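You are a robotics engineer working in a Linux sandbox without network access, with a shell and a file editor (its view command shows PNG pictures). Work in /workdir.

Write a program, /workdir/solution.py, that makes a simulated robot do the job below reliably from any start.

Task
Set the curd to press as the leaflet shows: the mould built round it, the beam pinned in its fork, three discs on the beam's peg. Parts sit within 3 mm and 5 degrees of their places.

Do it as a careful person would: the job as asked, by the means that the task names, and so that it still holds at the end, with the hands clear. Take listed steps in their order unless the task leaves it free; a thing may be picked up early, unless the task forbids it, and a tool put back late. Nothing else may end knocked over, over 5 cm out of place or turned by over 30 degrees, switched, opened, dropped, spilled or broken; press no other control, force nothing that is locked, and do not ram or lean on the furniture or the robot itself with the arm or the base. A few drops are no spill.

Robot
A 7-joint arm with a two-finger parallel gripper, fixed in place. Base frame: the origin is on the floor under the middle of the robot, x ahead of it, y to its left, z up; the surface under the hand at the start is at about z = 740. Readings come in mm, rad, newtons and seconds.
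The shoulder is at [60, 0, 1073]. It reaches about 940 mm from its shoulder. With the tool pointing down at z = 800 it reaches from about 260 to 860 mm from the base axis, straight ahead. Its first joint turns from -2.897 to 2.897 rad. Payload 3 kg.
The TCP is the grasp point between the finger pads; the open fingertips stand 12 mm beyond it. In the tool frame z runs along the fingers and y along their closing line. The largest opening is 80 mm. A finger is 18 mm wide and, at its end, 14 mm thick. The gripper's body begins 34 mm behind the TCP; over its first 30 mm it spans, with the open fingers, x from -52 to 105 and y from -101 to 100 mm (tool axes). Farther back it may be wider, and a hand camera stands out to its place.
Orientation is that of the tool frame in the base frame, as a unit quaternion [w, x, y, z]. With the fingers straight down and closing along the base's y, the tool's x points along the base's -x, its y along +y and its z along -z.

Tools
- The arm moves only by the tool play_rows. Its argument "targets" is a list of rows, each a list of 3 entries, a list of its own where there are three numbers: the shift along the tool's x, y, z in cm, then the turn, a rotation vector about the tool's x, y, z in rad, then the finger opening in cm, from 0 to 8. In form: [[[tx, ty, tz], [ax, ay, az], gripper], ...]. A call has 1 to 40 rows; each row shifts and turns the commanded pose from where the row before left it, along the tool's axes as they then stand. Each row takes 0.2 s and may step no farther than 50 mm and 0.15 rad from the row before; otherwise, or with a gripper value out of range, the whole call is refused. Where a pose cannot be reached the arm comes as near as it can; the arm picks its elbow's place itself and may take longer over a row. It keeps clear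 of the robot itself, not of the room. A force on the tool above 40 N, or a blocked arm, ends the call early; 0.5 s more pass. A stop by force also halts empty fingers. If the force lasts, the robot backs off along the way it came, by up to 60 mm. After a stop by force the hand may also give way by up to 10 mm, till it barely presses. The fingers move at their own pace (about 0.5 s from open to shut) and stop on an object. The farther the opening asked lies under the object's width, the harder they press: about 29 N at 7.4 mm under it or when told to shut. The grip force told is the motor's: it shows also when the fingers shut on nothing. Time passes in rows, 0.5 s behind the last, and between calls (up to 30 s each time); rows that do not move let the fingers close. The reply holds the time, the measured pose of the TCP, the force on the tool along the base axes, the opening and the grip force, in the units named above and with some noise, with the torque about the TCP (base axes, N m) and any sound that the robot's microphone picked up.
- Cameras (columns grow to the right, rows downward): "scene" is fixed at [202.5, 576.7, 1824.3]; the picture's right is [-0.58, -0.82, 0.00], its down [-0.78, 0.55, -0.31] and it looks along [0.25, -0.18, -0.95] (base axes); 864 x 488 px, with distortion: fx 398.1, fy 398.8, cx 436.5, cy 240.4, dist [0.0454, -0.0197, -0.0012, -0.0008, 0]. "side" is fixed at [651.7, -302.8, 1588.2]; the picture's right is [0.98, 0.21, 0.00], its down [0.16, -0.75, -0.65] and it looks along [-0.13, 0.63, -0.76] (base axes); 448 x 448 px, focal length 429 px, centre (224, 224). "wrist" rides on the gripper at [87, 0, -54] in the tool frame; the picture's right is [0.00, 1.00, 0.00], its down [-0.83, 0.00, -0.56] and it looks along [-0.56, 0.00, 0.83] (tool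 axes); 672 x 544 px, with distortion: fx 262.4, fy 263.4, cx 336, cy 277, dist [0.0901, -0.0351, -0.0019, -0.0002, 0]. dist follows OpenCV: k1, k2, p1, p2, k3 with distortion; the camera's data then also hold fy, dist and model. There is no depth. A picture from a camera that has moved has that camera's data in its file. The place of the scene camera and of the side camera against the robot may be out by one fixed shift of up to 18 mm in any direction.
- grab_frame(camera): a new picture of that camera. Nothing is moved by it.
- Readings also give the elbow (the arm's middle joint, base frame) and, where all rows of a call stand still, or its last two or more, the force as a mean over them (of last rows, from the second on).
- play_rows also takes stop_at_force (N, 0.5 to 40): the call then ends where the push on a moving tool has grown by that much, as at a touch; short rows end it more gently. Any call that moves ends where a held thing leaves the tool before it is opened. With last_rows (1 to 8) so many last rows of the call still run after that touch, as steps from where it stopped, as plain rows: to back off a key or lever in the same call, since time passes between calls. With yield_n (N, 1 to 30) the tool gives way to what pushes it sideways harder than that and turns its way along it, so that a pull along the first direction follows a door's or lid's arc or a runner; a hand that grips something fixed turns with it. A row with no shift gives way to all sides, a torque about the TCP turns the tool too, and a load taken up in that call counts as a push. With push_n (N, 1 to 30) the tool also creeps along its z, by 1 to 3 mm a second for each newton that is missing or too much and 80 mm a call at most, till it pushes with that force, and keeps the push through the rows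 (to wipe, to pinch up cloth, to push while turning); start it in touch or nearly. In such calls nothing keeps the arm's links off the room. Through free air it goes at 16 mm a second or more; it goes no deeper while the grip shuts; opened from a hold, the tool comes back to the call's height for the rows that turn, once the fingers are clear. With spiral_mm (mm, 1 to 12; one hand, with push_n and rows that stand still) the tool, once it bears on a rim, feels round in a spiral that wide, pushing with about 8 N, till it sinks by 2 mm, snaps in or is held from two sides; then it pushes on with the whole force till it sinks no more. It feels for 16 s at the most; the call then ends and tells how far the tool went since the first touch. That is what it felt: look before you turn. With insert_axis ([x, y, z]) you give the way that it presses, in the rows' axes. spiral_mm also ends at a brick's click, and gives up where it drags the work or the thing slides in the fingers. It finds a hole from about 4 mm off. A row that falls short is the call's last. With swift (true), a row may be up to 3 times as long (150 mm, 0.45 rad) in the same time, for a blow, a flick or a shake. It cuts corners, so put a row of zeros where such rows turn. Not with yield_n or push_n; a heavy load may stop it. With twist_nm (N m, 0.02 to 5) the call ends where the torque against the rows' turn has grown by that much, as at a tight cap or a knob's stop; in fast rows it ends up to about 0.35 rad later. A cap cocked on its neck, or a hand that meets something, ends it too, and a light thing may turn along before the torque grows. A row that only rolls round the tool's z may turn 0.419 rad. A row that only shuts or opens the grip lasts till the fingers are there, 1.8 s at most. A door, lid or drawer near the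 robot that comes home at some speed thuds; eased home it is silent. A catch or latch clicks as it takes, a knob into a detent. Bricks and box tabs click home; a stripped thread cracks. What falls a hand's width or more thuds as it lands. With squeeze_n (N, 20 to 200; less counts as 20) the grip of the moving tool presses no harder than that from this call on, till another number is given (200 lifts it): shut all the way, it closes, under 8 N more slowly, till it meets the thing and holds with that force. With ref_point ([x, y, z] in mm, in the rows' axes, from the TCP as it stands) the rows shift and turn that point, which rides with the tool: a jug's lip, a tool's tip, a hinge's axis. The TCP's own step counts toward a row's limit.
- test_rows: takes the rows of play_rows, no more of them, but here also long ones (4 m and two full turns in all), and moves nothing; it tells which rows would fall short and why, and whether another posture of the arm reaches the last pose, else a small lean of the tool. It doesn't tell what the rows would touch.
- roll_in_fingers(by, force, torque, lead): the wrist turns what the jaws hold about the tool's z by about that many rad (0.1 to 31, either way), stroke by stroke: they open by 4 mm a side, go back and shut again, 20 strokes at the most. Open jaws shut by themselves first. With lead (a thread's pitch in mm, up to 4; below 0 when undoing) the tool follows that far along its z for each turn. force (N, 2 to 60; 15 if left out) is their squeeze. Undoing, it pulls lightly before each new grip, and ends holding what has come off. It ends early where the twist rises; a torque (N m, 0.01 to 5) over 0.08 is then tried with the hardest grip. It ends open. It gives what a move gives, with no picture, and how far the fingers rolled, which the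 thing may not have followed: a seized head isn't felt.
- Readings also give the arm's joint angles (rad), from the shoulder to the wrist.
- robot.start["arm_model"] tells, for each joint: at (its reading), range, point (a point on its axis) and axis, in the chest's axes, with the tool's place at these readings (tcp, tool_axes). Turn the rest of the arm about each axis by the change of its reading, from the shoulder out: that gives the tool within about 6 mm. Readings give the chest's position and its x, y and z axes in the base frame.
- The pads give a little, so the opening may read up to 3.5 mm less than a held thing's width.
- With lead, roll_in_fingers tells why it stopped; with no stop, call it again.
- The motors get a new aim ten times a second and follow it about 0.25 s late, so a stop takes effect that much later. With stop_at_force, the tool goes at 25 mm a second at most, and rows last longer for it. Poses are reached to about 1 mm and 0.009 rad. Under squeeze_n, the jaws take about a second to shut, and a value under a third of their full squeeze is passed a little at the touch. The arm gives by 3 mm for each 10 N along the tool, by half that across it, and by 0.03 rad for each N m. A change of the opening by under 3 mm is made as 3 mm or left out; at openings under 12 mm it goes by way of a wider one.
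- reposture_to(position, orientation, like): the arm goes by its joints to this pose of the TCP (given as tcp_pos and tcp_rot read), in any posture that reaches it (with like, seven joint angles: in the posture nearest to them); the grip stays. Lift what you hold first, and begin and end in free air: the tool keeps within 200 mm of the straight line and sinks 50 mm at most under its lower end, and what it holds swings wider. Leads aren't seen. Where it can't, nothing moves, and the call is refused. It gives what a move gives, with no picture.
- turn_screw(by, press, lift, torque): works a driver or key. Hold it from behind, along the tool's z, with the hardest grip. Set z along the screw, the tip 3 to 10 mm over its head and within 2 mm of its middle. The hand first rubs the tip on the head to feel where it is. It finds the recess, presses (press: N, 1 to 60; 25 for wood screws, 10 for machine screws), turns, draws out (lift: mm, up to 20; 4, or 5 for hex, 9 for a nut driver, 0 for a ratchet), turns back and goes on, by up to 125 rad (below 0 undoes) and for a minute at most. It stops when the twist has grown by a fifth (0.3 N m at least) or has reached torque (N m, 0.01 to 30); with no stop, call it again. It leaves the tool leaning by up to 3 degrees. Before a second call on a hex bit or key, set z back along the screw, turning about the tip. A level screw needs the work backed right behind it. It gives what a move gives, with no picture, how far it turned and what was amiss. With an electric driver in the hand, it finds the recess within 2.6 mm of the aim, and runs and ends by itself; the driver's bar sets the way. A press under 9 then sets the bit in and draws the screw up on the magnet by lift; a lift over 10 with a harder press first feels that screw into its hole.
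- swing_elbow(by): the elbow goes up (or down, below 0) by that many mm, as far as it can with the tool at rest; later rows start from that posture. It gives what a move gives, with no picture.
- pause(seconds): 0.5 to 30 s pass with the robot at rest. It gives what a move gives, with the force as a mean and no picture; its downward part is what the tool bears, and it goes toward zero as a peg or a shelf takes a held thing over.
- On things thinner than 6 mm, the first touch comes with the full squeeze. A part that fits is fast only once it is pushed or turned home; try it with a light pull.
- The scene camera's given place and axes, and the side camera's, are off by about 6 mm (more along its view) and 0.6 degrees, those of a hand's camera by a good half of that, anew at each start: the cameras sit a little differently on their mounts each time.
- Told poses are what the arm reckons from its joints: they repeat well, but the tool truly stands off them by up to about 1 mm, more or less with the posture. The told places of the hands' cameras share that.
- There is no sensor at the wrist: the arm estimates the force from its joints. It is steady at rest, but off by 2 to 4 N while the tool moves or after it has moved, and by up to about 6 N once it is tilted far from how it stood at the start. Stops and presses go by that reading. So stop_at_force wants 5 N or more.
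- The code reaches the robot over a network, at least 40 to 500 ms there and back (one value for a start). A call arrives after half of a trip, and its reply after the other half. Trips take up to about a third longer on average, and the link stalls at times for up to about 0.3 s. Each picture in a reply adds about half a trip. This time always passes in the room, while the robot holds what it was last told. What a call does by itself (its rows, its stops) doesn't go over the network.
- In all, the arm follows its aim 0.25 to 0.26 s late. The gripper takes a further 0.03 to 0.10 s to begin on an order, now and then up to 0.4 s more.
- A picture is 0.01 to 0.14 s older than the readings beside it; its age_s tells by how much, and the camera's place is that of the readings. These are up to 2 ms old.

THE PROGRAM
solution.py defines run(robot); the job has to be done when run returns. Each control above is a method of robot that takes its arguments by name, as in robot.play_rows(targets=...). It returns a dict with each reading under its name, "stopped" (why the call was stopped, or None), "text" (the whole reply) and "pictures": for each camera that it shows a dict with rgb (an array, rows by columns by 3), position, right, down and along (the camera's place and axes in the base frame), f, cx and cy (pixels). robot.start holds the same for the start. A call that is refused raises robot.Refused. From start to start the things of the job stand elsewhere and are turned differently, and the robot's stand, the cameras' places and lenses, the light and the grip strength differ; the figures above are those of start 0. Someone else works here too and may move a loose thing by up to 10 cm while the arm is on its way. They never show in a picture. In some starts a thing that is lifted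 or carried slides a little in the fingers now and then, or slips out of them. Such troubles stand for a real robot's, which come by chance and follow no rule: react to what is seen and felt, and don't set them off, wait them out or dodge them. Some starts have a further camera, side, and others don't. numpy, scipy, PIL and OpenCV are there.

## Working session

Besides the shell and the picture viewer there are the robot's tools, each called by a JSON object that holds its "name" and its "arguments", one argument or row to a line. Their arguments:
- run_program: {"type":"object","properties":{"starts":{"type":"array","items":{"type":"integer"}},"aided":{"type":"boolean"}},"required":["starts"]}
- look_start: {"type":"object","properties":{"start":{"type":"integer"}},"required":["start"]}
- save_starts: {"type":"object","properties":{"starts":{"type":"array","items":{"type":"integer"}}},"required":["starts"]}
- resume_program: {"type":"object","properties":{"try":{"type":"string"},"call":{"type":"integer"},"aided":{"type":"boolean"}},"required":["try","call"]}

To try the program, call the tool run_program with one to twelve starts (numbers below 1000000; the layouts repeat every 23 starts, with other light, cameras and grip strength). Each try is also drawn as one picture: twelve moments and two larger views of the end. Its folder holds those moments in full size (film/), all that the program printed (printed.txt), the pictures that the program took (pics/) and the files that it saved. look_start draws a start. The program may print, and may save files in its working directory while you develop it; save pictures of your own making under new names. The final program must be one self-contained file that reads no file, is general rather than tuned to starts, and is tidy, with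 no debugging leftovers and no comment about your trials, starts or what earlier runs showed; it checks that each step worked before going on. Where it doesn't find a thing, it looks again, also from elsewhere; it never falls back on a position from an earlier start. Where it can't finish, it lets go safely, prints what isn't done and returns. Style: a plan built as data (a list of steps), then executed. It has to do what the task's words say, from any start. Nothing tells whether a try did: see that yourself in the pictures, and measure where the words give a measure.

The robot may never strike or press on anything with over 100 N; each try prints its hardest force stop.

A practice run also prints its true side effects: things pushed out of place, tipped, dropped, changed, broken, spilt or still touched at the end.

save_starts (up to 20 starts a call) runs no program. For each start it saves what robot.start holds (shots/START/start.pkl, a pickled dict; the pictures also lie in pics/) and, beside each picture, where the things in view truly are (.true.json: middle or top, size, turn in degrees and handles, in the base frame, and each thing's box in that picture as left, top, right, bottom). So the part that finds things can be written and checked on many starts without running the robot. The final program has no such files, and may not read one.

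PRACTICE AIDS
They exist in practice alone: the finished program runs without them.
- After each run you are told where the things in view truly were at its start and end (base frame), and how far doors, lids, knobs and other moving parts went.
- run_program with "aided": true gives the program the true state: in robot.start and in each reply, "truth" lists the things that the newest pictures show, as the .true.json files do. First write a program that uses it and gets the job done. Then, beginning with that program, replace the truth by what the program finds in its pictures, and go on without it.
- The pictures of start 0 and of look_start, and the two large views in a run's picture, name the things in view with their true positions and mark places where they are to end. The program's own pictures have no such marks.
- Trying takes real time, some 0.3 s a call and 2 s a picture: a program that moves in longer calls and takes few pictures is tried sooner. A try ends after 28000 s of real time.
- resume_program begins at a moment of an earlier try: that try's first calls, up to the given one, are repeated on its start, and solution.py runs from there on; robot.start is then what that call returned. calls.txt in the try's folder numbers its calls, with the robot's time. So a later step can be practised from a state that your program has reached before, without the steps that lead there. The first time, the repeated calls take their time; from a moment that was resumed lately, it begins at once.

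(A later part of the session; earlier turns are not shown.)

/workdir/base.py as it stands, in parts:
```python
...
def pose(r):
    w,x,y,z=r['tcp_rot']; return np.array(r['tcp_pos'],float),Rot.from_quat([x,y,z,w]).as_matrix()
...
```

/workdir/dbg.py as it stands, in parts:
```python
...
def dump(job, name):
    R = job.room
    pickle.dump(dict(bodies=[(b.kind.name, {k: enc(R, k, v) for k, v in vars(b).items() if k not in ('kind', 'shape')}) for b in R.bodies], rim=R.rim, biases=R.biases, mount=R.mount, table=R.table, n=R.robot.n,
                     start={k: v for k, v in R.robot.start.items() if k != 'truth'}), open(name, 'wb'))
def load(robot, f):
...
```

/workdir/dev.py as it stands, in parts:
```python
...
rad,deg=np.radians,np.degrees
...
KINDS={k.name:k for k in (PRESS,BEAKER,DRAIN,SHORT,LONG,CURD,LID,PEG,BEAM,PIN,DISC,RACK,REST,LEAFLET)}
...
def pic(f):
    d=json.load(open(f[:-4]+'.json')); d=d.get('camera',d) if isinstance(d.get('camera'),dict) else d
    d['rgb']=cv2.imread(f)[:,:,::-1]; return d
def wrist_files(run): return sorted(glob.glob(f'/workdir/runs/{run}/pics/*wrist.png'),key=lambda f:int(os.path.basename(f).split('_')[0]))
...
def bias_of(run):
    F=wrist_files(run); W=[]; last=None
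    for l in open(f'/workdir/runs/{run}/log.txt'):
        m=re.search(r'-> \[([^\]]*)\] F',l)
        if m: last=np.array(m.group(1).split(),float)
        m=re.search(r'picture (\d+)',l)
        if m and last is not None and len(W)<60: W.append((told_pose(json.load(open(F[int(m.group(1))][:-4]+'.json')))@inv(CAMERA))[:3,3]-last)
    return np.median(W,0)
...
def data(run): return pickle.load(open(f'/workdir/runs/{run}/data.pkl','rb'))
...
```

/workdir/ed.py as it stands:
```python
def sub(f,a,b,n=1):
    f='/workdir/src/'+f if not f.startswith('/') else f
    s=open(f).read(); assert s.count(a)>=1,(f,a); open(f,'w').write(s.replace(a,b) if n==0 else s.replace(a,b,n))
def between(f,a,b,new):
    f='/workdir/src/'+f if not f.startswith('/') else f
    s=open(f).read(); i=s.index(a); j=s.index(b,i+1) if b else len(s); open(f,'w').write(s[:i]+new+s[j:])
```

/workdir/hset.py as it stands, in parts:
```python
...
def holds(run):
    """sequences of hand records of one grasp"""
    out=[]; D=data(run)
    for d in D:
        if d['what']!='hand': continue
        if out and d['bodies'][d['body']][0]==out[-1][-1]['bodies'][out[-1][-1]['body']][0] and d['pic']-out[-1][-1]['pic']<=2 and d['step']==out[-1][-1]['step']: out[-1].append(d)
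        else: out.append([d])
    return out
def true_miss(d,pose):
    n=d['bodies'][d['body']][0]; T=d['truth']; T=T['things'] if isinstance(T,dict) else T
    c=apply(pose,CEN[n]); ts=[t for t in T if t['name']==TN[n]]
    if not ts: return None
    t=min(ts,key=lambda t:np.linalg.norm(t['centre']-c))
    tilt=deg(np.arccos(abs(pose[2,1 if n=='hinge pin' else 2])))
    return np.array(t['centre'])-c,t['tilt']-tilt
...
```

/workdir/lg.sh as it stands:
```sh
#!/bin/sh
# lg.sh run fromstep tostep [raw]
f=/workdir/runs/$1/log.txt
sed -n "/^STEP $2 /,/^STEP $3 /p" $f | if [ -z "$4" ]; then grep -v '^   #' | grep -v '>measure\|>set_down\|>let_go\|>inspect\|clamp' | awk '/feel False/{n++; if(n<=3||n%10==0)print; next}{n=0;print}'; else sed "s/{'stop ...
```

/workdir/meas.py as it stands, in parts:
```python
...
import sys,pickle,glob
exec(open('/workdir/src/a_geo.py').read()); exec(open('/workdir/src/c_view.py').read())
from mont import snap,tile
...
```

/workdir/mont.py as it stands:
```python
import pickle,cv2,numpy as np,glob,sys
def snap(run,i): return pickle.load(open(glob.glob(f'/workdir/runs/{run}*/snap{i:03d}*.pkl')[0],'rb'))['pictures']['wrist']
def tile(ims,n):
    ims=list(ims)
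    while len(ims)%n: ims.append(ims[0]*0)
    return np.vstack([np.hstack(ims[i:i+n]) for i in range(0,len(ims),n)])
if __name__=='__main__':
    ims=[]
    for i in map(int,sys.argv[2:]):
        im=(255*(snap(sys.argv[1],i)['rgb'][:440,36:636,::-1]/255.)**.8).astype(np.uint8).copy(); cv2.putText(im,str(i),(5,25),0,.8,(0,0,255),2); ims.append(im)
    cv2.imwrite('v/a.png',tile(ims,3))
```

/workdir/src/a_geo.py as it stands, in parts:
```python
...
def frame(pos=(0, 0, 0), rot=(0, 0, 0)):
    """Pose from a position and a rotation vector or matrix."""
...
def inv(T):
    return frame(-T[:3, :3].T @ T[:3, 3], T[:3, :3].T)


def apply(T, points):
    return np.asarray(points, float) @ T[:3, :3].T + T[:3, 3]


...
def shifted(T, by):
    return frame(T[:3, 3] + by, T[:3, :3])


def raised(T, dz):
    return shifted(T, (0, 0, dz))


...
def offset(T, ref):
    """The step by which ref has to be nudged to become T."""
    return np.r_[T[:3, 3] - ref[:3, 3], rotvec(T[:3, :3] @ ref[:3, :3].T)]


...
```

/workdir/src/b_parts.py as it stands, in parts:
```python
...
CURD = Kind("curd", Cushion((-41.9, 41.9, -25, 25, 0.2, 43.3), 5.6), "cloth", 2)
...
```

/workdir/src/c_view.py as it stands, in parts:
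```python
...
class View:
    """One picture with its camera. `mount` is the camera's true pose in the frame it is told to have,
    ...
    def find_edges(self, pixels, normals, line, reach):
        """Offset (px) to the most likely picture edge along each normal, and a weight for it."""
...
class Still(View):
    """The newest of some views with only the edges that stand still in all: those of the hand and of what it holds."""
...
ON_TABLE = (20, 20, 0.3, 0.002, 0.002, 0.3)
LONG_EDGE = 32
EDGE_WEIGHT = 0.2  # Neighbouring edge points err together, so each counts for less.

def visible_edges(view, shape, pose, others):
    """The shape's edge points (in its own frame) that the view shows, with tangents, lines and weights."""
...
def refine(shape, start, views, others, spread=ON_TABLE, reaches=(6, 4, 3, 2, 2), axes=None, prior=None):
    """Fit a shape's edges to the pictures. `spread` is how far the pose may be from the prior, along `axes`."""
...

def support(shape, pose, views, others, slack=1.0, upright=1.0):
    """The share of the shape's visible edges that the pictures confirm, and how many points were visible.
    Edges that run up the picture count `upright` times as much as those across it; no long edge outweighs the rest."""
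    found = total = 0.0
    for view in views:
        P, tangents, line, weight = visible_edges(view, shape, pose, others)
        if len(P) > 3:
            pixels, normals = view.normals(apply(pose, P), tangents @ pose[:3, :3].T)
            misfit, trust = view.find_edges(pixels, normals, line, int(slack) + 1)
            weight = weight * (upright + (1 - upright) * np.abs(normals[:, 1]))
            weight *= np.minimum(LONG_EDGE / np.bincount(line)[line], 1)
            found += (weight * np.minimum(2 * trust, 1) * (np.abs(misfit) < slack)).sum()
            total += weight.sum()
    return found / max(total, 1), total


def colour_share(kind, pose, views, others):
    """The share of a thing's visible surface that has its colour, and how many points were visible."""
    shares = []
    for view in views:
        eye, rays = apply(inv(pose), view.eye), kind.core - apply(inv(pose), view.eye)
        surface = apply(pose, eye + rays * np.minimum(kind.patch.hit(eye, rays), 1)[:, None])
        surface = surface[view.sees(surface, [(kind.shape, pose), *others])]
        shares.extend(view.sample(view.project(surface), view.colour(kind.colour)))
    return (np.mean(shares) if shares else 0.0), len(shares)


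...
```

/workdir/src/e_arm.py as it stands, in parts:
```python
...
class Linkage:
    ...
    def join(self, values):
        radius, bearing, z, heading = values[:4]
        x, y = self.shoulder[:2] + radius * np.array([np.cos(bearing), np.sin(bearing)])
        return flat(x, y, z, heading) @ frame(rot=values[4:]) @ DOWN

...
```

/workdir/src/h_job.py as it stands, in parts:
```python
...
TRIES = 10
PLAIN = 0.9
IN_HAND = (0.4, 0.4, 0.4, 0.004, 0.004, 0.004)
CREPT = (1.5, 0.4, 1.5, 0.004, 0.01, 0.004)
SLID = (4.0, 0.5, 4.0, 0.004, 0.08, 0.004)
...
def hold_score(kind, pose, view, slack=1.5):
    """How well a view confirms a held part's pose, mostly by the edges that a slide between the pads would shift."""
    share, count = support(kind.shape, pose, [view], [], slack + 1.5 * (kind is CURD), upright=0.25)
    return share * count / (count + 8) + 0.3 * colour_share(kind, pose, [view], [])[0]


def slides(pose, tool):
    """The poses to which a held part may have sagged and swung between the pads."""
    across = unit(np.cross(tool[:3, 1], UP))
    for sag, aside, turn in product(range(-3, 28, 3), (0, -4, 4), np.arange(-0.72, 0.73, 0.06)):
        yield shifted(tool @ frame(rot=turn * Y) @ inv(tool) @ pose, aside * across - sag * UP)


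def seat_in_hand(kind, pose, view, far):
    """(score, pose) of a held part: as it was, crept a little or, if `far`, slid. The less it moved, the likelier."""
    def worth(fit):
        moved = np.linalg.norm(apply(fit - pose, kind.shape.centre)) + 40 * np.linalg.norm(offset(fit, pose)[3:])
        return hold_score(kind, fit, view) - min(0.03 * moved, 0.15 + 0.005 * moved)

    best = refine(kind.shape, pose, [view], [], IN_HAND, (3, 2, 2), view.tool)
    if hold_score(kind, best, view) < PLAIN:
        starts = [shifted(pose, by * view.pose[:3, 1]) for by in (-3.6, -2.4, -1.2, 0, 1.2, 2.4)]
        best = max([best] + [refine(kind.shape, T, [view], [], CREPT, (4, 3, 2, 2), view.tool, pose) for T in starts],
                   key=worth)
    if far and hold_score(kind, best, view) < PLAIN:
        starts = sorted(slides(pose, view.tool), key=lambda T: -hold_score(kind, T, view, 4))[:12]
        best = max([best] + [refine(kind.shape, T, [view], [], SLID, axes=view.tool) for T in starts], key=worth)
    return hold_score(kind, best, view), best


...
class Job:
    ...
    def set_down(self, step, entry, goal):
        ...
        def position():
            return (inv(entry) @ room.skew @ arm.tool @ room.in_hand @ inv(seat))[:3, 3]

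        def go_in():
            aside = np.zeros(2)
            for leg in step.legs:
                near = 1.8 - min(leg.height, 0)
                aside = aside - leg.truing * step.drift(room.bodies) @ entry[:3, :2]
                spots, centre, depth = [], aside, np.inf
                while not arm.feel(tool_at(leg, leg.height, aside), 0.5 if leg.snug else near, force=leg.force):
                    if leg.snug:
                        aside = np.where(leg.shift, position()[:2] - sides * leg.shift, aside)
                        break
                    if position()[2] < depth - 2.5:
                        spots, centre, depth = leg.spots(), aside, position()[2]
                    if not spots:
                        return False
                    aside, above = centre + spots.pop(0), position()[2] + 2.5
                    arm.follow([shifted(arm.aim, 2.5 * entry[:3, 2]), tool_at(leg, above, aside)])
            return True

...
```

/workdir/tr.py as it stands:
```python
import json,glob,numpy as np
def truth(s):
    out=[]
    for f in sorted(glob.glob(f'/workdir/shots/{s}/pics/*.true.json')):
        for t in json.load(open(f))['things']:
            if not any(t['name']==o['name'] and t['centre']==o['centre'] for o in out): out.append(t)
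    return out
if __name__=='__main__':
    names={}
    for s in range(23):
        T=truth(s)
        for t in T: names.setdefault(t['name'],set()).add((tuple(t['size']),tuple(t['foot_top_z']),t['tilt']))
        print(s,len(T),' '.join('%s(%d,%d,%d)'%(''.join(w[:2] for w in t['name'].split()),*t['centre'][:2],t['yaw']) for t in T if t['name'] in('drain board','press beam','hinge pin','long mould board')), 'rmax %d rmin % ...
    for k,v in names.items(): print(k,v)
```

View /workdir/v/a.png

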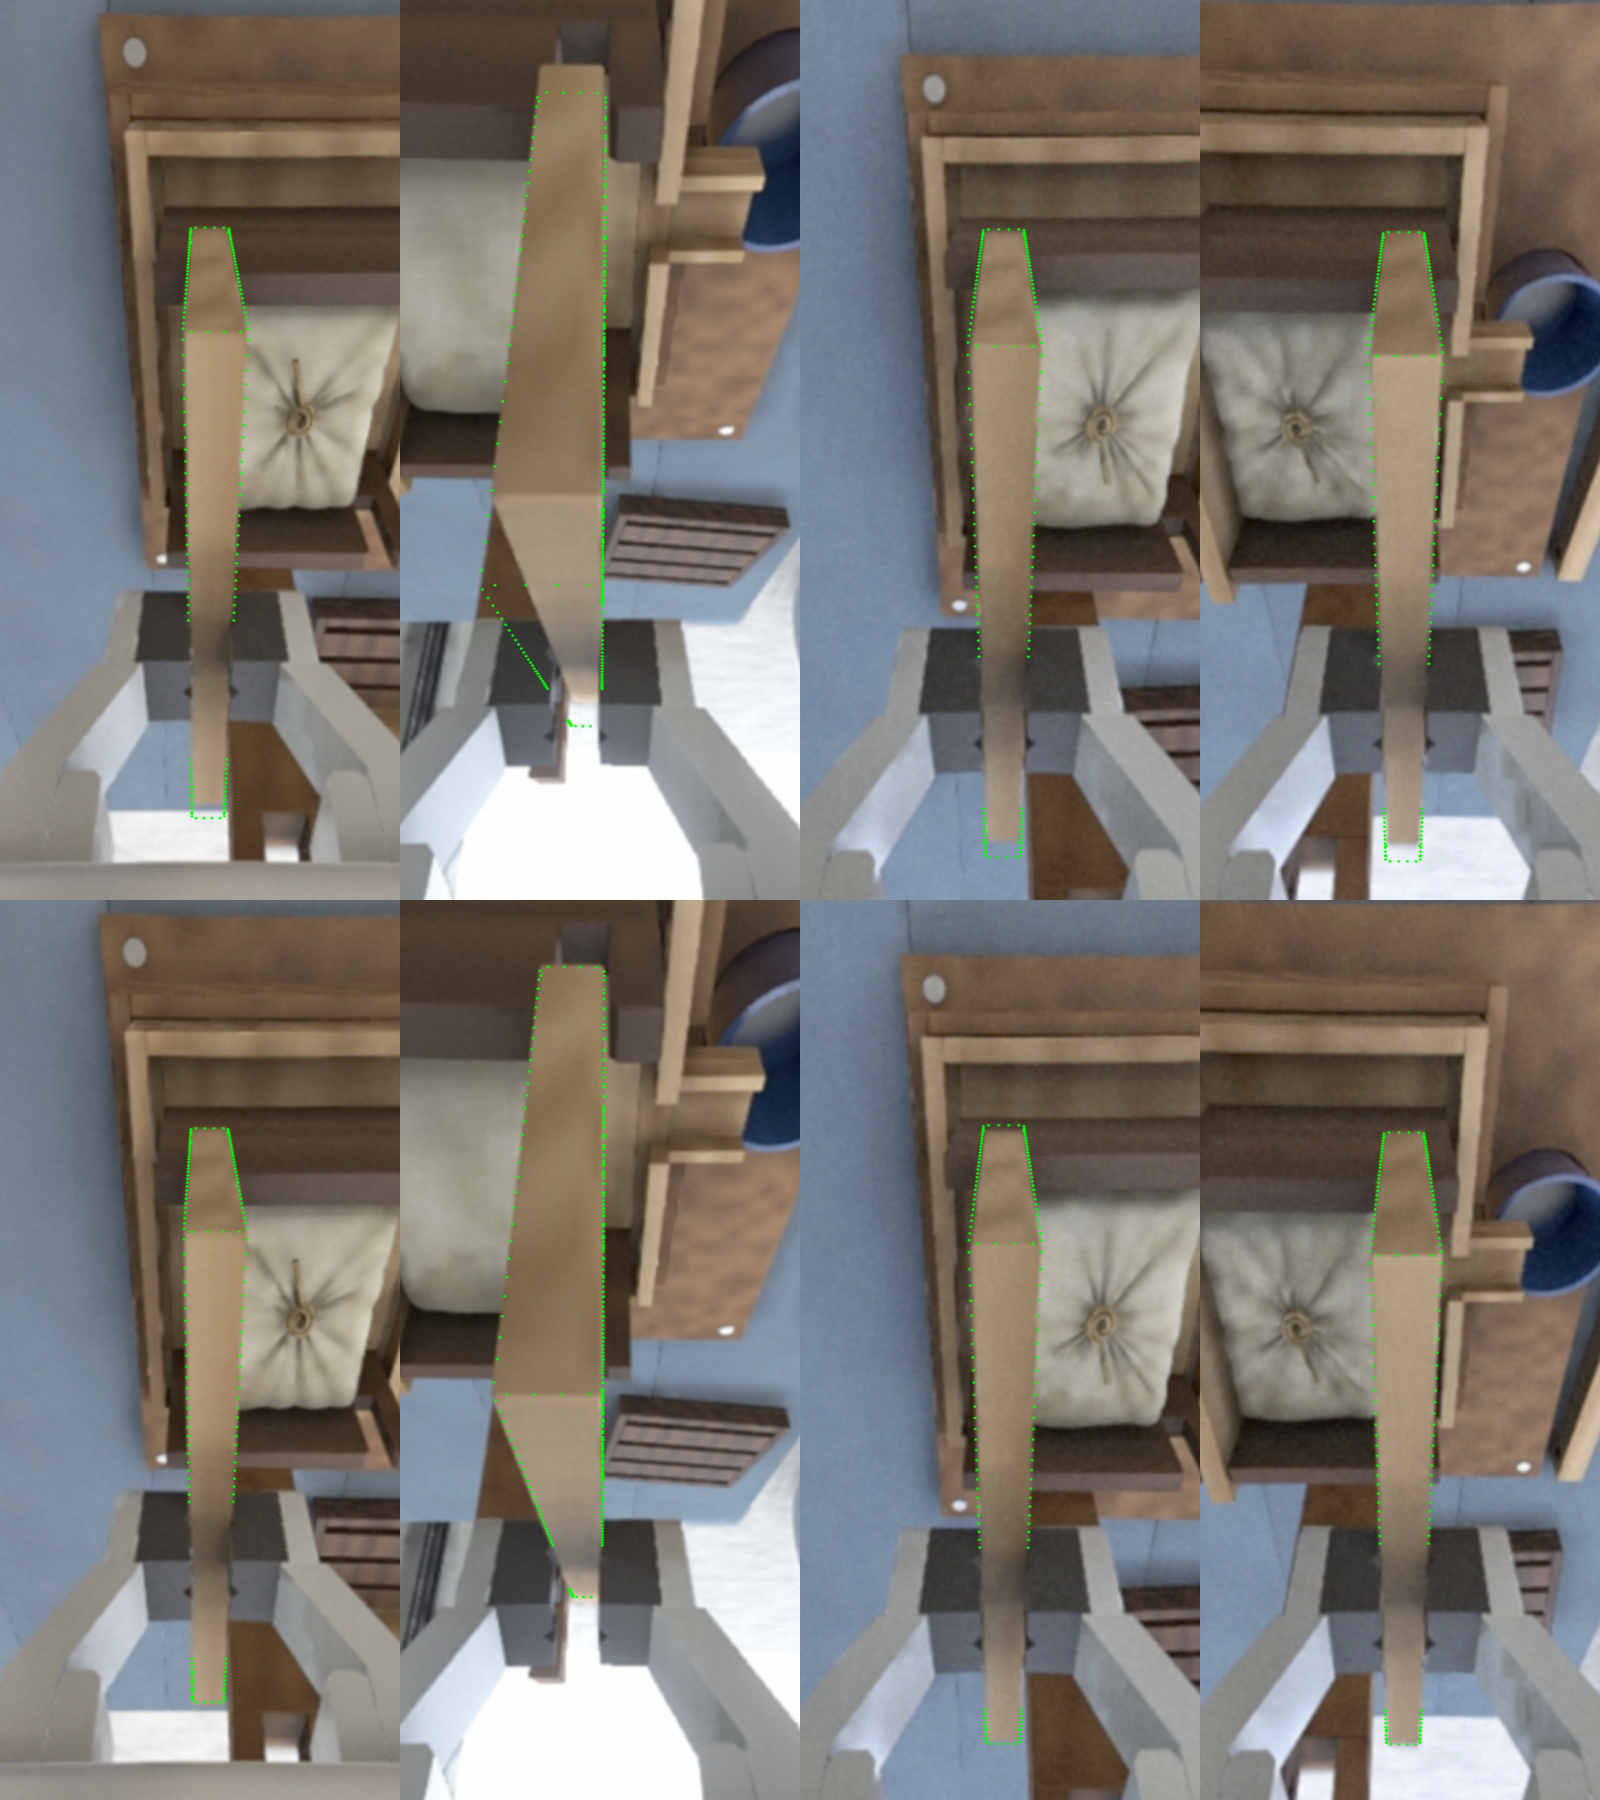

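```bash
cd /workdir; cat > /tmp/e.py <<'E'
from ed import *
between('c_view.py','def support(','def colour_share','''def support(shape, pose, views, others, slack=1.0, upright=1.0, longest=32):
    """The share of the shape's visible edges that the pictures confirm, and how many points were visible.
    An edge counts for `longest` points at most, and `upright` times as much where it runs up the picture."""
    found = total = count = 0.0
    for view in views:
        P, tangents, line, weight = visible_edges(view, shape, pose, others)
        if len(P) > 3:
            pixels, normals = view.normals(apply(pose, P), tangents @ pose[:3, :3].T)
            misfit, trust = view.find_edges(pixels, normals, line, int(slack) + 1)
            weight = weight * (upright + (1 - upright) * np.abs(normals[:, 1]))
            count += weight.sum()
            weight *= np.minimum(longest / np.bincount(line)[line], 1)
            found += (weight * np.minimum(2 * trust, 1) * (np.abs(misfit) < slack)).sum()
            total += weight.sum()
    return found / max(total, 1), count


''')
sub('c_view.py','LONG_EDGE = 32\n','')
E
PYTHONPATH=. python3 /tmp/e.py
cat > /tmp/mkh.py <<'E'
from hset import *
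H=[]; 
for run in sorted(os.path.basename(r) for r in glob.glob('runs/02[34]*') if os.path.exists(r+'/data.pkl')):
    F=wrist_files(run); b=bias_of(run)
    for h in holds(run):
        if len(h)<3: continue
        ih=h[0]['in_hand']; ms=[true_miss(d,d['bodies'][d['body']][1]@inv(d['in_hand'])@ih) for d in h[:3]]
        if any(m is None or np.linalg.norm(m[0])>2.4 or abs(m[1])>2.5 for m in ms): continue
        H.append((run,h[0]['step'],h[0]['bodies'][h[0]['body']][0],ih,[(F[d['pic']],d['width'],d['mount'],d['table'],b) for d in h[:3]]))
pickle.dump(H,open('v/holds2.pkl','wb'))
import collections; print(len(H),collections.Counter(h[2] for h in H))
E
./py /tmp/mkh.py
```

```text
207 Counter({'disc': 44, 'short board': 30, 'long board': 24, 'curd': 18, 'pressing board': 17, 'beaker': 16, 'hinge pin': 16, 'pressing peg': 15, 'drain board': 14, 'beam': 13})
```

```bash
cd /workdir; cat > /tmp/hb.py <<'E'
from dev import *
import dev
H=pickle.load(open('/workdir/v/holds2.pkl','rb'))
VAR=[(32,.25),(12,.25),(6,.25),(6,.6),(3,.4)]
def parts(kind,T,v):
    return [support(kind.shape,T,[v],[],1.5+1.5*(kind is CURD),u,L) for L,u in VAR],colour_share(kind,T,[v],[])[0]
def hs(kind,pose,view,slack=1.5):
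    share,count=support(kind.shape,pose,[view],[],slack+1.5*(kind is CURD),.25,8)
    return share*count/(count+8)+.3*colour_share(kind,pose,[view],[])[0]
dev.hold_score=hs
part=int(sys.argv[1]); rng=np.random.default_rng(part); out=[]; seen={}
for run,step,name,ih,files in H[part::2]:
    seen[name]=seen.get(name,0)+1
    if name=='disc' and seen[name]%2: continue
    kind=KINDS[name]; V=[View(pic(f),w,M,t,b) for f,w,M,t,b in files[:2]]; st=Still(V); c=kind.shape.centre; v=V[1]
    true=max([refine(kind.shape,shifted(st.tool@ih,by*v.pose[:3,1]),[st],[],CREPT,(4,3,2,2),v.tool,st.tool@ih) for by in (0,-1.2,1.2)],key=lambda T:hs(kind,T,st))
    for k in range(3):
        pose=st.tool@ih if k==0 else raised(true,rng.uniform(2.5,8)) if k==1 else st.tool@frame(rot=-rng.uniform(-.3,.3)*Y)@inv(st.tool)@raised(true,rng.uniform(3,20))
        C=[]
        for w,view in (('1',v),('S',st)):
            C.append((w,'hand',refine(kind.shape,pose,[view],[],IN_HAND,(3,2,2),v.tool)))
            C+=[(w,'crept',refine(kind.shape,shifted(pose,by*v.pose[:3,1]),[view],[],CREPT,(4,3,2,2),v.tool,pose)) for by in (-3.6,-2.4,-1.2,0,1.2,2.4)]
            C+=[(w,'sag',refine(kind.shape,raised(pose,-s),[view],[],CREPT,(4,3,2,2),v.tool)) for s in (2,4,6,8)]
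        C+=[('S','far',refine(kind.shape,T,[st],[],SLID,axes=v.tool)) for T in sorted(slides(pose,v.tool),key=lambda T:-hs(kind,T,st,4))[:12]]
        rec=[]
        for w,how,T in C:
            d=inv(v.tool)[:3,:3]@apply(T-true,c)
            rec.append(dict(w=w,how=how,s=parts(kind,T,v if w=='1' else st),moved=np.linalg.norm(apply(T-pose,c)),aside=np.linalg.norm(apply(T-pose,c)[:2]),sag=-apply(T-pose,c)[2],turn=np.linalg.norm(offset(T,pose)[3:]),err=np.linalg.norm(d),erot=deg(np.linalg.norm(offset(T,true)[3:]))))
        out.append((run,step,name,k,rec))
    pickle.dump(out,open(f'/tmp/hb{part}.pkl','wb'))
E
(time (./py /tmp/hb.py 0 > /tmp/o0 2>&1 & ./py /tmp/hb.py 1 > /tmp/o1 2>&1; wait); cat /tmp/o0 /tmp/o1) 2>&1
```

```text
Still running in the background as job /tmp/bash_jobs.1000/0d97ff4023f6 (pid 10562).
```

```bash
cd /workdir; cat /tmp/bash_jobs.1000/0d97ff4023f6/rc /tmp/bash_jobs.1000/0d97ff4023f6/stdout; ps aux | grep hb.py | head; ls -la /tmp/hb*.pkl; cat /tmp/o0 /tmp/o1; grep -n "longest" src/*.py
```

```text
0

real	10m37.898s
user	20m49.759s
sys	0m0.758s
agent    10591  0.0  0.0   4320  2644 ?        S    08:10   0:00 grep hb.py
-rw-r--r-- 1 agent agent 3498258 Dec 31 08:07 /tmp/hb0.pkl
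-rw-r--r-- 1 agent agent 3386570 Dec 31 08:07 /tmp/hb1.pkl
src/c_view.py:224:def support(shape, pose, views, others, slack=1.0, upright=1.0, longest=32):
src/c_view.py:226:    An edge counts for `longest` points at most, and `upright` times as much where it runs up the picture."""
src/c_view.py:235:            weight *= np.minimum(longest / np.bincount(line)[line], 1)
```

```bash
cd /workdir; cat > /tmp/he.py <<'E'
import pickle,numpy as np,collections,itertools
D=pickle.load(open('/tmp/hb0.pkl','rb'))+pickle.load(open('/tmp/hb1.pkl','rb'))
VAR=[(32,.25),(12,.25),(6,.25),(6,.6),(3,.4)]
def sc(r,i): (s,n)=r['s'][0][i]; return s*n/(n+8)+.3*r['s'][1]
def good(name,r): return r['err']<1.6+1.5*(name in('beam','curd')) and r['erot']<2.5+2*(name in('disc','curd'))
def choose(rec,i,plain,a,cap,sag,sagw=1):
    def worth(r):
        m=np.hypot(r['aside'],r['sag']*(sagw if r['sag']>0 else 1))+40*r['turn']; return sc(r,i)-min(a*m,cap+.005*m)
    for w in '1S':
        best=[r for r in rec if r['w']==w and r['how']=='hand'][0]
        if sc(best,i)<plain: best=max([best]+[r for r in rec if r['w']==w and r['how'] in ('crept',)+('sag',)*sag],key=worth)
        if w=='S' and sc(best,i)<plain: best=max([best]+[r for r in rec if r['how']=='far'],key=worth)
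        if sc(best,i)>=plain: break
    return best,w
if __name__=='__main__':
    print(len(D)//3)
    for i in range(5):
        by=collections.defaultdict(list)
        for run,step,name,k,rec in D:
            if k==0: by[name].append(max(sc(r,i) for r in rec if r['w']=='1' and r['how'] in('hand','crept')))
        print(VAR[i],' '.join('%s %.2f/%.2f'%(n[:5]+n[-2:],np.percentile(v,10),np.median(v)) for n,v in by.items()))
    R=[]
    for i,plain,a,cap,sag,sagw in itertools.product(range(5),(.9,.95,1.0,2),(.03,.015),(.15,.08),(0,1),(1,.4)):
        res=np.zeros(3,int); st=0
        for run,step,name,k,rec in D:
            b,w=choose(rec,i,plain,a,cap,sag,sagw); res[k]+=not good(name,b); st+=k==0 and w=='S'
        R.append((4*res[0]+res[1]+res[2],VAR[i],plain,a,cap,sag,sagw,res.tolist(),st))
    print([r for r in R if r[1:7]==((32,.25),.9,.03,.15,0,1)])
    for r in sorted(R)[:25]: print(r)
    for p in (.9,.95,1.0): print(sorted(r for r in R if r[2]==p)[:2])
E
./py /tmp/he.py
```

```text
185
(32, 0.25) pressrd 0.93/1.09 drainrd 0.86/1.16 beakeer 1.15/1.19 shortrd 0.92/0.97 long rd 1.02/1.04 presseg 0.90/1.01 hingein 1.04/1.09 curdrd 1.05/1.07 discsc 1.01/1.10 beamam 0.90/0.94
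(12, 0.25) pressrd 0.92/1.09 drainrd 0.81/1.15 beakeer 1.16/1.19 shortrd 0.89/0.94 long rd 1.01/1.04 presseg 0.93/1.00 hingein 1.04/1.09 curdrd 1.05/1.07 discsc 1.01/1.10 beamam 0.91/0.94
(6, 0.25) pressrd 0.94/1.10 drainrd 0.81/1.15 beakeer 1.16/1.19 shortrd 0.87/0.93 long rd 1.02/1.04 presseg 0.91/0.99 hingein 1.04/1.10 curdrd 1.05/1.07 discsc 1.03/1.11 beamam 0.91/0.94
(6, 0.6) pressrd 0.95/1.11 drainrd 0.81/1.15 beakeer 1.17/1.20 shortrd 0.96/1.02 long rd 1.08/1.11 presseg 0.87/0.97 hingein 1.06/1.12 curdrd 1.08/1.10 discsc 1.05/1.12 beamam 1.01/1.04
(3, 0.4) pressrd 0.96/1.12 drainrd 0.82/1.14 beakeer 1.17/1.19 shortrd 0.91/0.97 long rd 1.05/1.08 presseg 0.86/0.98 hingein 1.05/1.11 curdrd 1.06/1.09 discsc 1.04/1.11 beamam 0.97/1.00
[(np.int64(99), (32, 0.25), 0.9, 0.03, 0.15, 0, 1, [1, 48, 47], 11)]
(np.int64(62), (6, 0.6), 0.95, 0.015, 0.08, 1, 0.4, [3, 6, 44], 14)
(np.int64(62), (6, 0.6), 0.95, 0.015, 0.15, 1, 0.4, [3, 6, 44], 14)
(np.int64(66), (6, 0.6), 0.9, 0.015, 0.08, 1, 0.4, [2, 9, 49], 7)
(np.int64(66), (6, 0.6), 0.95, 0.03, 0.08, 1, 0.4, [3, 9, 45], 14)
(np.int64(66), (32, 0.25), 0.9, 0.015, 0.15, 1, 0.4, [3, 7, 47], 8)
(np.int64(67), (6, 0.6), 0.9, 0.015, 0.15, 1, 0.4, [2, 9, 50], 7)
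(np.int64(67), (6, 0.6), 0.95, 0.03, 0.15, 1, 0.4, [3, 9, 46], 14)
(np.int64(67), (32, 0.25), 0.9, 0.015, 0.08, 1, 0.4, [3, 7, 48], 8)
(np.int64(67), (32, 0.25), 0.9, 0.03, 0.08, 1, 0.4, [3, 7, 48], 8)
(np.int64(67), (32, 0.25), 0.9, 0.03, 0.08, 1, 1, [2, 10, 49], 9)
(np.int64(68), (12, 0.25), 0.9, 0.015, 0.08, 1, 0.4, [3, 8, 48], 8)
(np.int64(68), (12, 0.25), 0.9, 0.015, 0.15, 1, 0.4, [3, 8, 48], 8)
(np.int64(68), (12, 0.25), 0.9, 0.03, 0.08, 1, 0.4, [3, 9, 47], 8)
(np.int64(68), (32, 0.25), 0.9, 0.03, 0.15, 1, 0.4, [3, 7, 49], 8)
(np.int64(69), (6, 0.6), 0.9, 0.03, 0.08, 1, 0.4, [2, 12, 49], 7)
(np.int64(69), (12, 0.25), 0.9, 0.03, 0.15, 1, 0.4, [3, 8, 49], 8)
(np.int64(69), (32, 0.25), 0.9, 0.015, 0.15, 1, 1, [3, 10, 47], 8)
(np.int64(70), (3, 0.4), 0.9, 0.015, 0.08, 1, 0.4, [2, 9, 53], 10)
(np.int64(70), (6, 0.6), 0.9, 0.03, 0.15, 1, 0.4, [2, 12, 50], 7)
(np.int64(70), (6, 0.6), 0.95, 0.03, 0.08, 1, 1, [3, 11, 47], 14)
(np.int64(70), (32, 0.25), 0.9, 0.015, 0.08, 1, 1, [3, 9, 49], 8)
(np.int64(71), (6, 0.6), 0.95, 0.015, 0.08, 1, 1, [3, 12, 47], 14)
(np.int64(71), (32, 0.25), 0.95, 0.03, 0.15, 1, 0.4, [4, 7, 48], 27)
(np.int64(72), (3, 0.4), 0.9, 0.015, 0.15, 1, 0.4, [2, 9, 55], 10)
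(np.int64(72), (6, 0.6), 0.9, 0.03, 0.08, 1, 1, [2, 12, 52], 7)
[(np.int64(66), (6, 0.6), 0.9, 0.015, 0.08, 1, 0.4, [2, 9, 49], 7), (np.int64(66), (32, 0.25), 0.9, 0.015, 0.15, 1, 0.4, [3, 7, 47], 8)]
[(np.int64(62), (6, 0.6), 0.95, 0.015, 0.08, 1, 0.4, [3, 6, 44], 14), (np.int64(62), (6, 0.6), 0.95, 0.015, 0.15, 1, 0.4, [3, 6, 44], 14)]
[(np.int64(76), (6, 0.6), 1.0, 0.03, 0.08, 1, 0.4, [5, 12, 44], 23), (np.int64(76), (6, 0.6), 1.0, 0.03, 0.15, 1, 0.4, [5, 10, 46], 23)]
```

```bash
cd /workdir; cat > /tmp/he2.py <<'E'
import sys; sys.path.append('/tmp')
from he import *
for run,step,name,k,rec in sorted(D,key=lambda d:(d[3],d[2])):
    b,w=choose(rec,3,.95,.015,.12,1,.4)
    if not good(name,b):
        g=[r for r in rec if good(name,r) and r['w']=='S']; g=max(g,key=lambda r:sc(r,3)) if g else None
        print(k,run[2]+run[9:],step,name,w,b['how'],'%.2f err %.1f %.1f'%(sc(b,3),b['err'],b['erot']),'| best good',g and '%s %.2f moved %.1f %.0f'%(g['how'],sc(g,3),g['moved'],np.degrees(g['turn'])))
E
./py /tmp/he2.py
```

```text
0 310 1 drain board 1 sag 0.98 err 2.0 0.4 | best good crept 0.76 moved 1.2 0
0 445 1 drain board S far 0.85 err 2.9 2.6 | best good far 0.80 moved 2.9 2
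0 445 8 pressing peg S far 0.99 err 0.8 2.5 | best good far 0.93 moved 0.5 1
1 310 1 drain board 1 sag 0.96 err 1.7 0.4 | best good far 0.80 moved 3.6 0
1 45 1 drain board 1 sag 1.19 err 1.9 0.2 | best good sag 1.04 moved 4.8 0
1 445 8 pressing peg S far 1.00 err 0.9 2.6 | best good far 0.94 moved 6.3 1
1 430 2 short board 1 hand 1.01 err 5.2 0.0 | best good far 1.14 moved 5.6 0
1 39 2 short board 1 crept 0.97 err 3.1 0.2 | best good far 1.01 moved 3.8 0
1 441 2 short board 1 hand 1.06 err 2.9 0.0 | best good far 1.17 moved 3.0 1
2 445 0 beaker 1 sag 1.04 err 2.7 4.7 | best good far 1.14 moved 4.4 3
2 39 9 beam S far 1.11 err 3.2 1.5 | best good far 1.11 moved 26.1 4
2 431 9 beam S far 1.01 err 3.8 0.4 | best good far 1.02 moved 41.7 15
2 312 9 beam S far 1.03 err 3.6 0.2 | best good far 1.04 moved 28.5 9
2 36 9 beam S far 1.07 err 4.0 0.3 | best good far 1.06 moved 44.8 16
2 410 9 beam S far 1.04 err 3.9 0.3 | best good far 1.04 moved 26.5 12
2 424 9 beam S far 1.09 err 6.3 2.6 | best good None
2 425 9 beam S far 1.02 err 4.5 0.1 | best good far 1.00 moved 23.2 11
2 426 9 beam S far 1.06 err 3.6 0.0 | best good far 1.05 moved 7.2 10
2 444 9 beam S far 1.04 err 4.3 1.2 | best good far 1.04 moved 4.3 10
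2 430 11 disc S far 1.19 err 0.9 6.2 | best good far 1.11 moved 15.2 8
2 444 11 disc S far 1.11 err 2.0 8.8 | best good far 1.10 moved 5.1 11
2 310 1 drain board S far 1.03 err 2.5 0.3 | best good far 0.92 moved 13.2 12
2 445 1 drain board S far 0.99 err 2.7 0.9 | best good far 0.87 moved 10.8 4
2 45 1 drain board S far 1.17 err 2.1 0.2 | best good far 1.07 moved 5.5 18
2 444 10 hinge pin S far 1.11 err 2.3 0.8 | best good far 1.11 moved 17.7 11
2 445 10 hinge pin S far 1.13 err 3.3 0.6 | best good far 1.11 moved 11.5 11
2 445 10 hinge pin S far 1.12 err 1.8 0.9 | best good far 1.11 moved 8.8 7
2 313 6 long board 1 sag 1.04 err 3.3 0.8 | best good far 1.11 moved 8.3 1
2 39 5 long board S far 0.95 err 8.3 9.9 | best good None
2 430 5 long board 1 crept 0.96 err 20.0 3.9 | best good far 1.06 moved 20.9 5
2 312 8 pressing peg 1 crept 0.99 err 3.6 2.7 | best good far 1.10 moved 5.1 5
2 36 8 pressing peg S far 1.03 err 2.5 4.9 | best good far 1.03 moved 10.3 13
2 410 8 pressing peg S far 0.89 err 4.7 22.8 | best good far 0.88 moved 4.8 17
2 426 8 pressing peg 1 sag 1.03 err 0.4 4.6 | best good far 1.08 moved 4.2 6
2 430 8 pressing peg S far 1.03 err 0.8 2.6 | best good far 1.02 moved 5.9 7
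2 445 8 pressing peg S far 1.00 err 1.2 2.5 | best good far 1.01 moved 16.2 8
2 312 3 short board S far 0.96 err 4.2 1.3 | best good far 0.95 moved 3.4 10
2 313 2 short board S far 0.86 err 1.3 6.0 | best good far 0.87 moved 9.3 5
2 426 2 short board 1 crept 0.95 err 2.8 12.0 | best good far 0.99 moved 4.1 13
2 431 3 short board S far 0.99 err 3.6 1.0 | best good far 0.92 moved 4.0 7
2 444 3 short board S far 1.06 err 4.1 1.6 | best good far 0.93 moved 5.3 3
2 445 3 short board S far 1.01 err 4.6 1.1 | best good far 0.96 moved 8.8 10
2 45 2 short board 1 sag 1.16 err 1.5 3.1 | best good far 1.17 moved 1.3 3
2 310 3 short board S far 0.99 err 2.9 4.1 | best good far 0.98 moved 13.9 7
2 313 3 short board S far 0.98 err 3.8 1.7 | best good far 0.85 moved 24.5 11
2 410 3 short board 1 sag 0.98 err 18.1 14.8 | best good far 0.88 moved 22.3 13
2 424 2 short board 1 sag 1.00 err 1.6 5.2 | best good far 1.02 moved 8.3 5
2 425 3 short board S far 0.86 err 1.6 3.0 | best good far 0.89 moved 9.2 5
2 426 3 short board S far 0.99 err 1.9 4.5 | best good far 0.91 moved 17.4 4
2 431 2 short board 1 sag 0.98 err 2.0 4.8 | best good far 1.00 moved 7.7 5
2 441 2 short board S far 1.19 err 2.1 1.1 | best good far 1.15 moved 22.8 17
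2 444 2 short board 1 sag 1.08 err 5.0 7.7 | best good far 1.17 moved 2.6 6
2 445 2 short board 1 sag 1.12 err 4.1 8.2 | best good far 1.19 moved 3.3 9
```

```bash
cd /workdir; cat > /tmp/e.py <<'E'
from ed import *
sub('h_job.py','PLAIN = 0.9\n','PLAIN = 0.95\n')
sub('h_job.py','slack + 1.5 * (kind is CURD), upright=0.25)','slack + 1.5 * (kind is CURD), upright=0.6, longest=6)')
sub('h_job.py','''        moved = np.linalg.norm(apply(fit - pose, kind.shape.centre)) + 40 * np.linalg.norm(offset(fit, pose)[3:])
        return hold_score(kind, fit, view) - min(0.03 * moved, 0.15 + 0.005 * moved)
''','''        shift = apply(fit - pose, kind.shape.centre)
        moved = np.hypot(np.linalg.norm(shift[:2]), max(shift[2], -0.4 * shift[2]))
        moved += 40 * np.linalg.norm(offset(fit, pose)[3:])
        return hold_score(kind, fit, view) - min(0.015 * moved, 0.12 + 0.005 * moved)
''')
sub('h_job.py','''        starts = [shifted(pose, by * view.pose[:3, 1]) for by in (-3.6, -2.4, -1.2, 0, 1.2, 2.4)]
        best = max([best] + [refine(kind.shape, T, [view], [], CREPT, (4, 3, 2, 2), view.tool, pose) for T in starts],
                   key=worth)
''','''        starts = [(shifted(pose, by * view.pose[:3, 1]), pose) for by in (-3.6, -2.4, -1.2, 0, 1.2, 2.4)]
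        starts += [(raised(pose, -sag), None) for sag in (2, 4, 6, 8)]
        fits = [refine(kind.shape, T, [view], [], CREPT, (4, 3, 2, 2), view.tool, prior) for T, prior in starts]
        best = max([best] + fits, key=worth)
''')
sub('h_job.py','''                    if not spots:
                        return False
''','''                    if not spots:
                        return leg is step.legs[-1] and position()[2] < min(10, step.rim - 4)
''')
E
PYTHONPATH=. python3 /tmp/e.py;  W=170 ./lg.sh 024_start44 7 8 | head -90
```

```text
STEP 7 pressing board onto the curd after call 279
 direct cost 0.0 grip [ 0.  0. 27.] lean 0 open 38.0
 >take pressing board 
 <measure [698.1 297.9 739.8 yaw 72.0 tilt 0.0] ev 0.90
 <measure [698.2 297.7 739.7 yaw 71.9 tilt 0.0] ev 0.83
    TRUTH pressing board [698.0, 298.0, 849.0] 72.0 0
 check_hand True 1.03 still 1.03 change (-0.1 0.1 0.2 | -0.0 0.0 0.0) skew@tool (0.0 0.0 0.0 | 0.0 0.0 0.0)
    TRUTH pressing board [393.0, 568.0, 920.0] 130.0 8
 check_hand False 0.55 still 0.67 change (-0.0 0.0 0.1 | -0.0 -0.0 0.0) skew@tool (0.0 0.0 0.0 | 0.0 0.0 0.0)
    TRUTH pressing board [393.0, 568.0, 940.0] 130.0 8
 check_hand True 0.69 still 0.69 change (-0.3 -0.0 0.9 | -0.0 -0.0 0.0) skew@tool (0.0 0.0 0.0 | 0.0 0.0 0.0)
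    TRUTH pressing board [393.0, 567.0, 900.0] 130.0 8
 check_hand True 0.69 still 0.68 change (-0.1 -0.0 0.1 | 0.0 -0.1 0.0) skew@tool (-0.4 -1.4 -0.4 | 0.3 0.0 -0.1)
  feel False part [3.1 -2.4 134.7 yaw 179.8 tilt 8.3]
  feel False part [2.9 -2.1 133.7 yaw -179.7 tilt 8.3]
  feel True part [2.6 -4.9 129.7 yaw -179.7 tilt 8.3]
  feel True part [-0.4 -2.2 130.1 yaw -179.7 tilt 8.2]
  feel False part [-0.4 -1.7 127.2 yaw -179.9 tilt 2.4]
  feel False part [-1.0 -0.8 127.6 yaw -179.9 tilt 0.9]
  feel False part [-1.4 -2.2 128.2 yaw 179.9 tilt 0.6]
  feel False part [0.2 -1.0 127.6 yaw 179.9 tilt 0.0]
  feel False part [-1.5 -3.3 127.4 yaw 179.9 tilt 0.1]
    TRUTH drain board [385.0, 562.0, 808.0] -45.0 0
    TRUTH short mould board [358.0, 605.0, 835.0] 45.0 0
    TRUTH pressing board [394.0, 570.0, 916.0] 128.0 0
 check_hand False 0.67 still 0.63 change (-0.0 0.0 -0.2 | 0.0 -0.0 0.0) skew@tool (-0.0 -1.7 -0.2 | 0.2 0.0 -0.0)
 check_hand True 0.67 still 0.65 change (0.0 -0.0 -0.1 | 0.0 -0.0 0.0) skew@tool (-0.0 -2.1 -0.4 | 0.3 0.1 -0.1)
  feel True part [2.6 -2.5 132.6 yaw -179.6 tilt 7.8]
  feel True part [-0.7 0.7 131.3 yaw -179.7 tilt 7.8]
  feel False part [-1.1 0.0 127.3 yaw 180.0 tilt 1.6]
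  feel False part [-0.8 1.3 127.4 yaw -179.8 tilt 1.2]
  feel False part [-0.9 0.3 127.2 yaw 179.9 tilt 0.2]
  feel False part [0.3 0.8 127.1 yaw -179.9 tilt 0.1]
  feel False part [-1.5 -1.6 127.2 yaw 179.9 tilt 0.1]
    TRUTH pressing board [394.0, 572.0, 916.0] 121.0 0
 check_hand False 0.62 still 0.57 change (0.0 0.0 0.1 | 0.0 -0.0 -0.0) skew@tool (-0.0 -1.4 -0.0 | 0.0 0.0 -0.0)
    TRUTH pressing board [393.0, 568.0, 915.0] 121.0 8
 check_hand True 0.61 still 0.60 change (0.1 0.0 0.1 | 0.0 -0.0 -0.0) skew@tool (-0.2 -2.1 -0.4 | 0.3 0.0 -0.0)
    TRUTH pressing board [393.0, 569.0, 900.0] 121.0 8
 check_hand True 0.62 still 0.58 change (0.0 0.0 0.1 | -0.0 0.0 0.0) skew@tool (-0.1 -1.7 -0.3 | 0.2 0.0 -0.0)
  feel False part [2.2 -2.1 133.0 yaw -179.9 tilt 7.7]
  feel False part [2.1 -1.3 133.1 yaw -179.9 tilt 7.9]
  feel False part [2.4 -3.4 132.8 yaw -179.9 tilt 7.9]
  feel True part [4.7 -2.5 132.3 yaw 179.9 tilt 7.7]
  feel True part [1.4 1.6 132.3 yaw -179.9 tilt 7.8]
  feel False part [0.6 0.6 127.5 yaw 179.7 tilt 2.5]
  feel False part [1.0 1.1 127.0 yaw -179.9 tilt 0.4]
  feel False part [1.5 -0.2 126.6 yaw -179.8 tilt 0.2]
  feel False part [2.4 0.7 126.6 yaw 179.8 tilt 0.1]
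  feel False part [0.3 -0.9 126.8 yaw 179.7 tilt 0.2]
    TRUTH pressing board [396.0, 570.0, 917.0] 120.0 0
 TROUBLE the pressing board does not go in
 >recover
 >put_down
    TRUTH pressing board [396.0, 570.0, 937.0] 120.0 0
 check_hand False 0.62 still 0.56 change (0.1 0.0 -0.1 | 0.0 0.5 -0.0) skew@tool (0.0 0.0 0.0 | 0.0 0.0 0.0)
    TRUTH pressing board [396.0, 570.0, 957.0] 120.0 0
 check_hand True 0.63 still 0.60 change (-0.3 -0.0 -0.9 | -0.0 -0.1 0.0) skew@tool (0.0 0.0 0.0 | 0.0 0.0 0.0)
    TRUTH pressing board [694.0, 351.0, 851.0] 106.0 0
 check_hand True 0.62 still 0.56 change (0.0 -0.0 -0.0 | -0.0 -0.0 -0.0) skew@tool (0.0 0.0 0.0 | 0.0 0.0 0.0)
    TRUTH pressing board [693.0, 351.0, 772.0] 106.0 0
 check_hand True 0.61 still 0.60 change (0.0 -0.0 -0.0 | -0.0 -0.0 -0.0) skew@tool (0.0 0.0 0.0 | 0.0 0.0 0.0)
  feel False part [367.7 60.1 -0.8 yaw 165.1 tilt 0.3]
  feel False part [367.5 59.7 -0.8 yaw 165.1 tilt 0.3]
 direct cost 0.0 grip [ 0.  0. 27.] lean 0 open 38.0
 >take pressing board 
    TRUTH pressing board [694.0, 350.0, 755.0] 106.0 0
 <measure [693.8 350.6 739.1 yaw 117.9 tilt 0.3] ev 0.49
 TROUBLE the pressing board is not where it was
 >recover
 >find pressing board  
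 >fallen pressing board 
 <fallen 0.92 [693.6 350.6 739.9 yaw 105.6 tilt 0.0]
 <find True [693.6 350.6 739.9 yaw 105.6 tilt 0.0]
 direct cost 0.0 grip [ 0.  0. 27.] lean -0 open 38.0
 >take pressing board 
 <measure [693.7 350.2 739.8 yaw 105.8 tilt 0.0] ev 0.95
 <measure [693.8 350.2 739.6 yaw 105.7 tilt 0.0] ev 0.87
    TRUTH pressing board [694.0, 350.0, 849.0] 106.0 0
 check_hand True 1.07 still 1.07 change (-0.1 0.1 0.1 | -0.0 0.0 0.0) skew@tool (0.0 0.0 0.0 | 0.0 0.0 0.0)
 check_hand False 0.59 still 0.70 change (-0.0 0.0 0.1 | 0.0 0.0 -0.0) skew@tool (0.0 0.0 0.0 | 0.0 0.0 0.0)
 check_hand True 0.76 still 0.74 change (0.5 0.0 1.4 | 0.0 0.1 -0.0) skew@tool (0.0 0.0 0.0 | 0.0 0.0 0.0)
 check_hand True 0.76 still 0.73 change (-0.0 -0.0 0.0 | 0.0 0.0 -0.0) skew@tool (0.1 -1.0 0.1 | 0.0 0.0 0.1)
  feel False part [2.8 1.9 132.7 yaw 179.9 tilt 8.2]
  feel True part [2.3 2.4 131.3 yaw 179.8 tilt 8.3]
  feel True part [-0.1 -1.1 131.5 yaw 179.7 tilt 8.3]
  feel True part [-0.1 -1.0 124.5 yaw 179.9 tilt 0.3]
  feel True part [-0.4 -1.1 113.2 yaw -179.7 tilt 0.1]
    TRUTH pressing board [392.0, 570.0, 868.0] 135.0 0
  judge pressing board False True ev 0.90 miss (-0.5 -0.3 -0.8 | 0.2 0.1 0.1) views 3
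```

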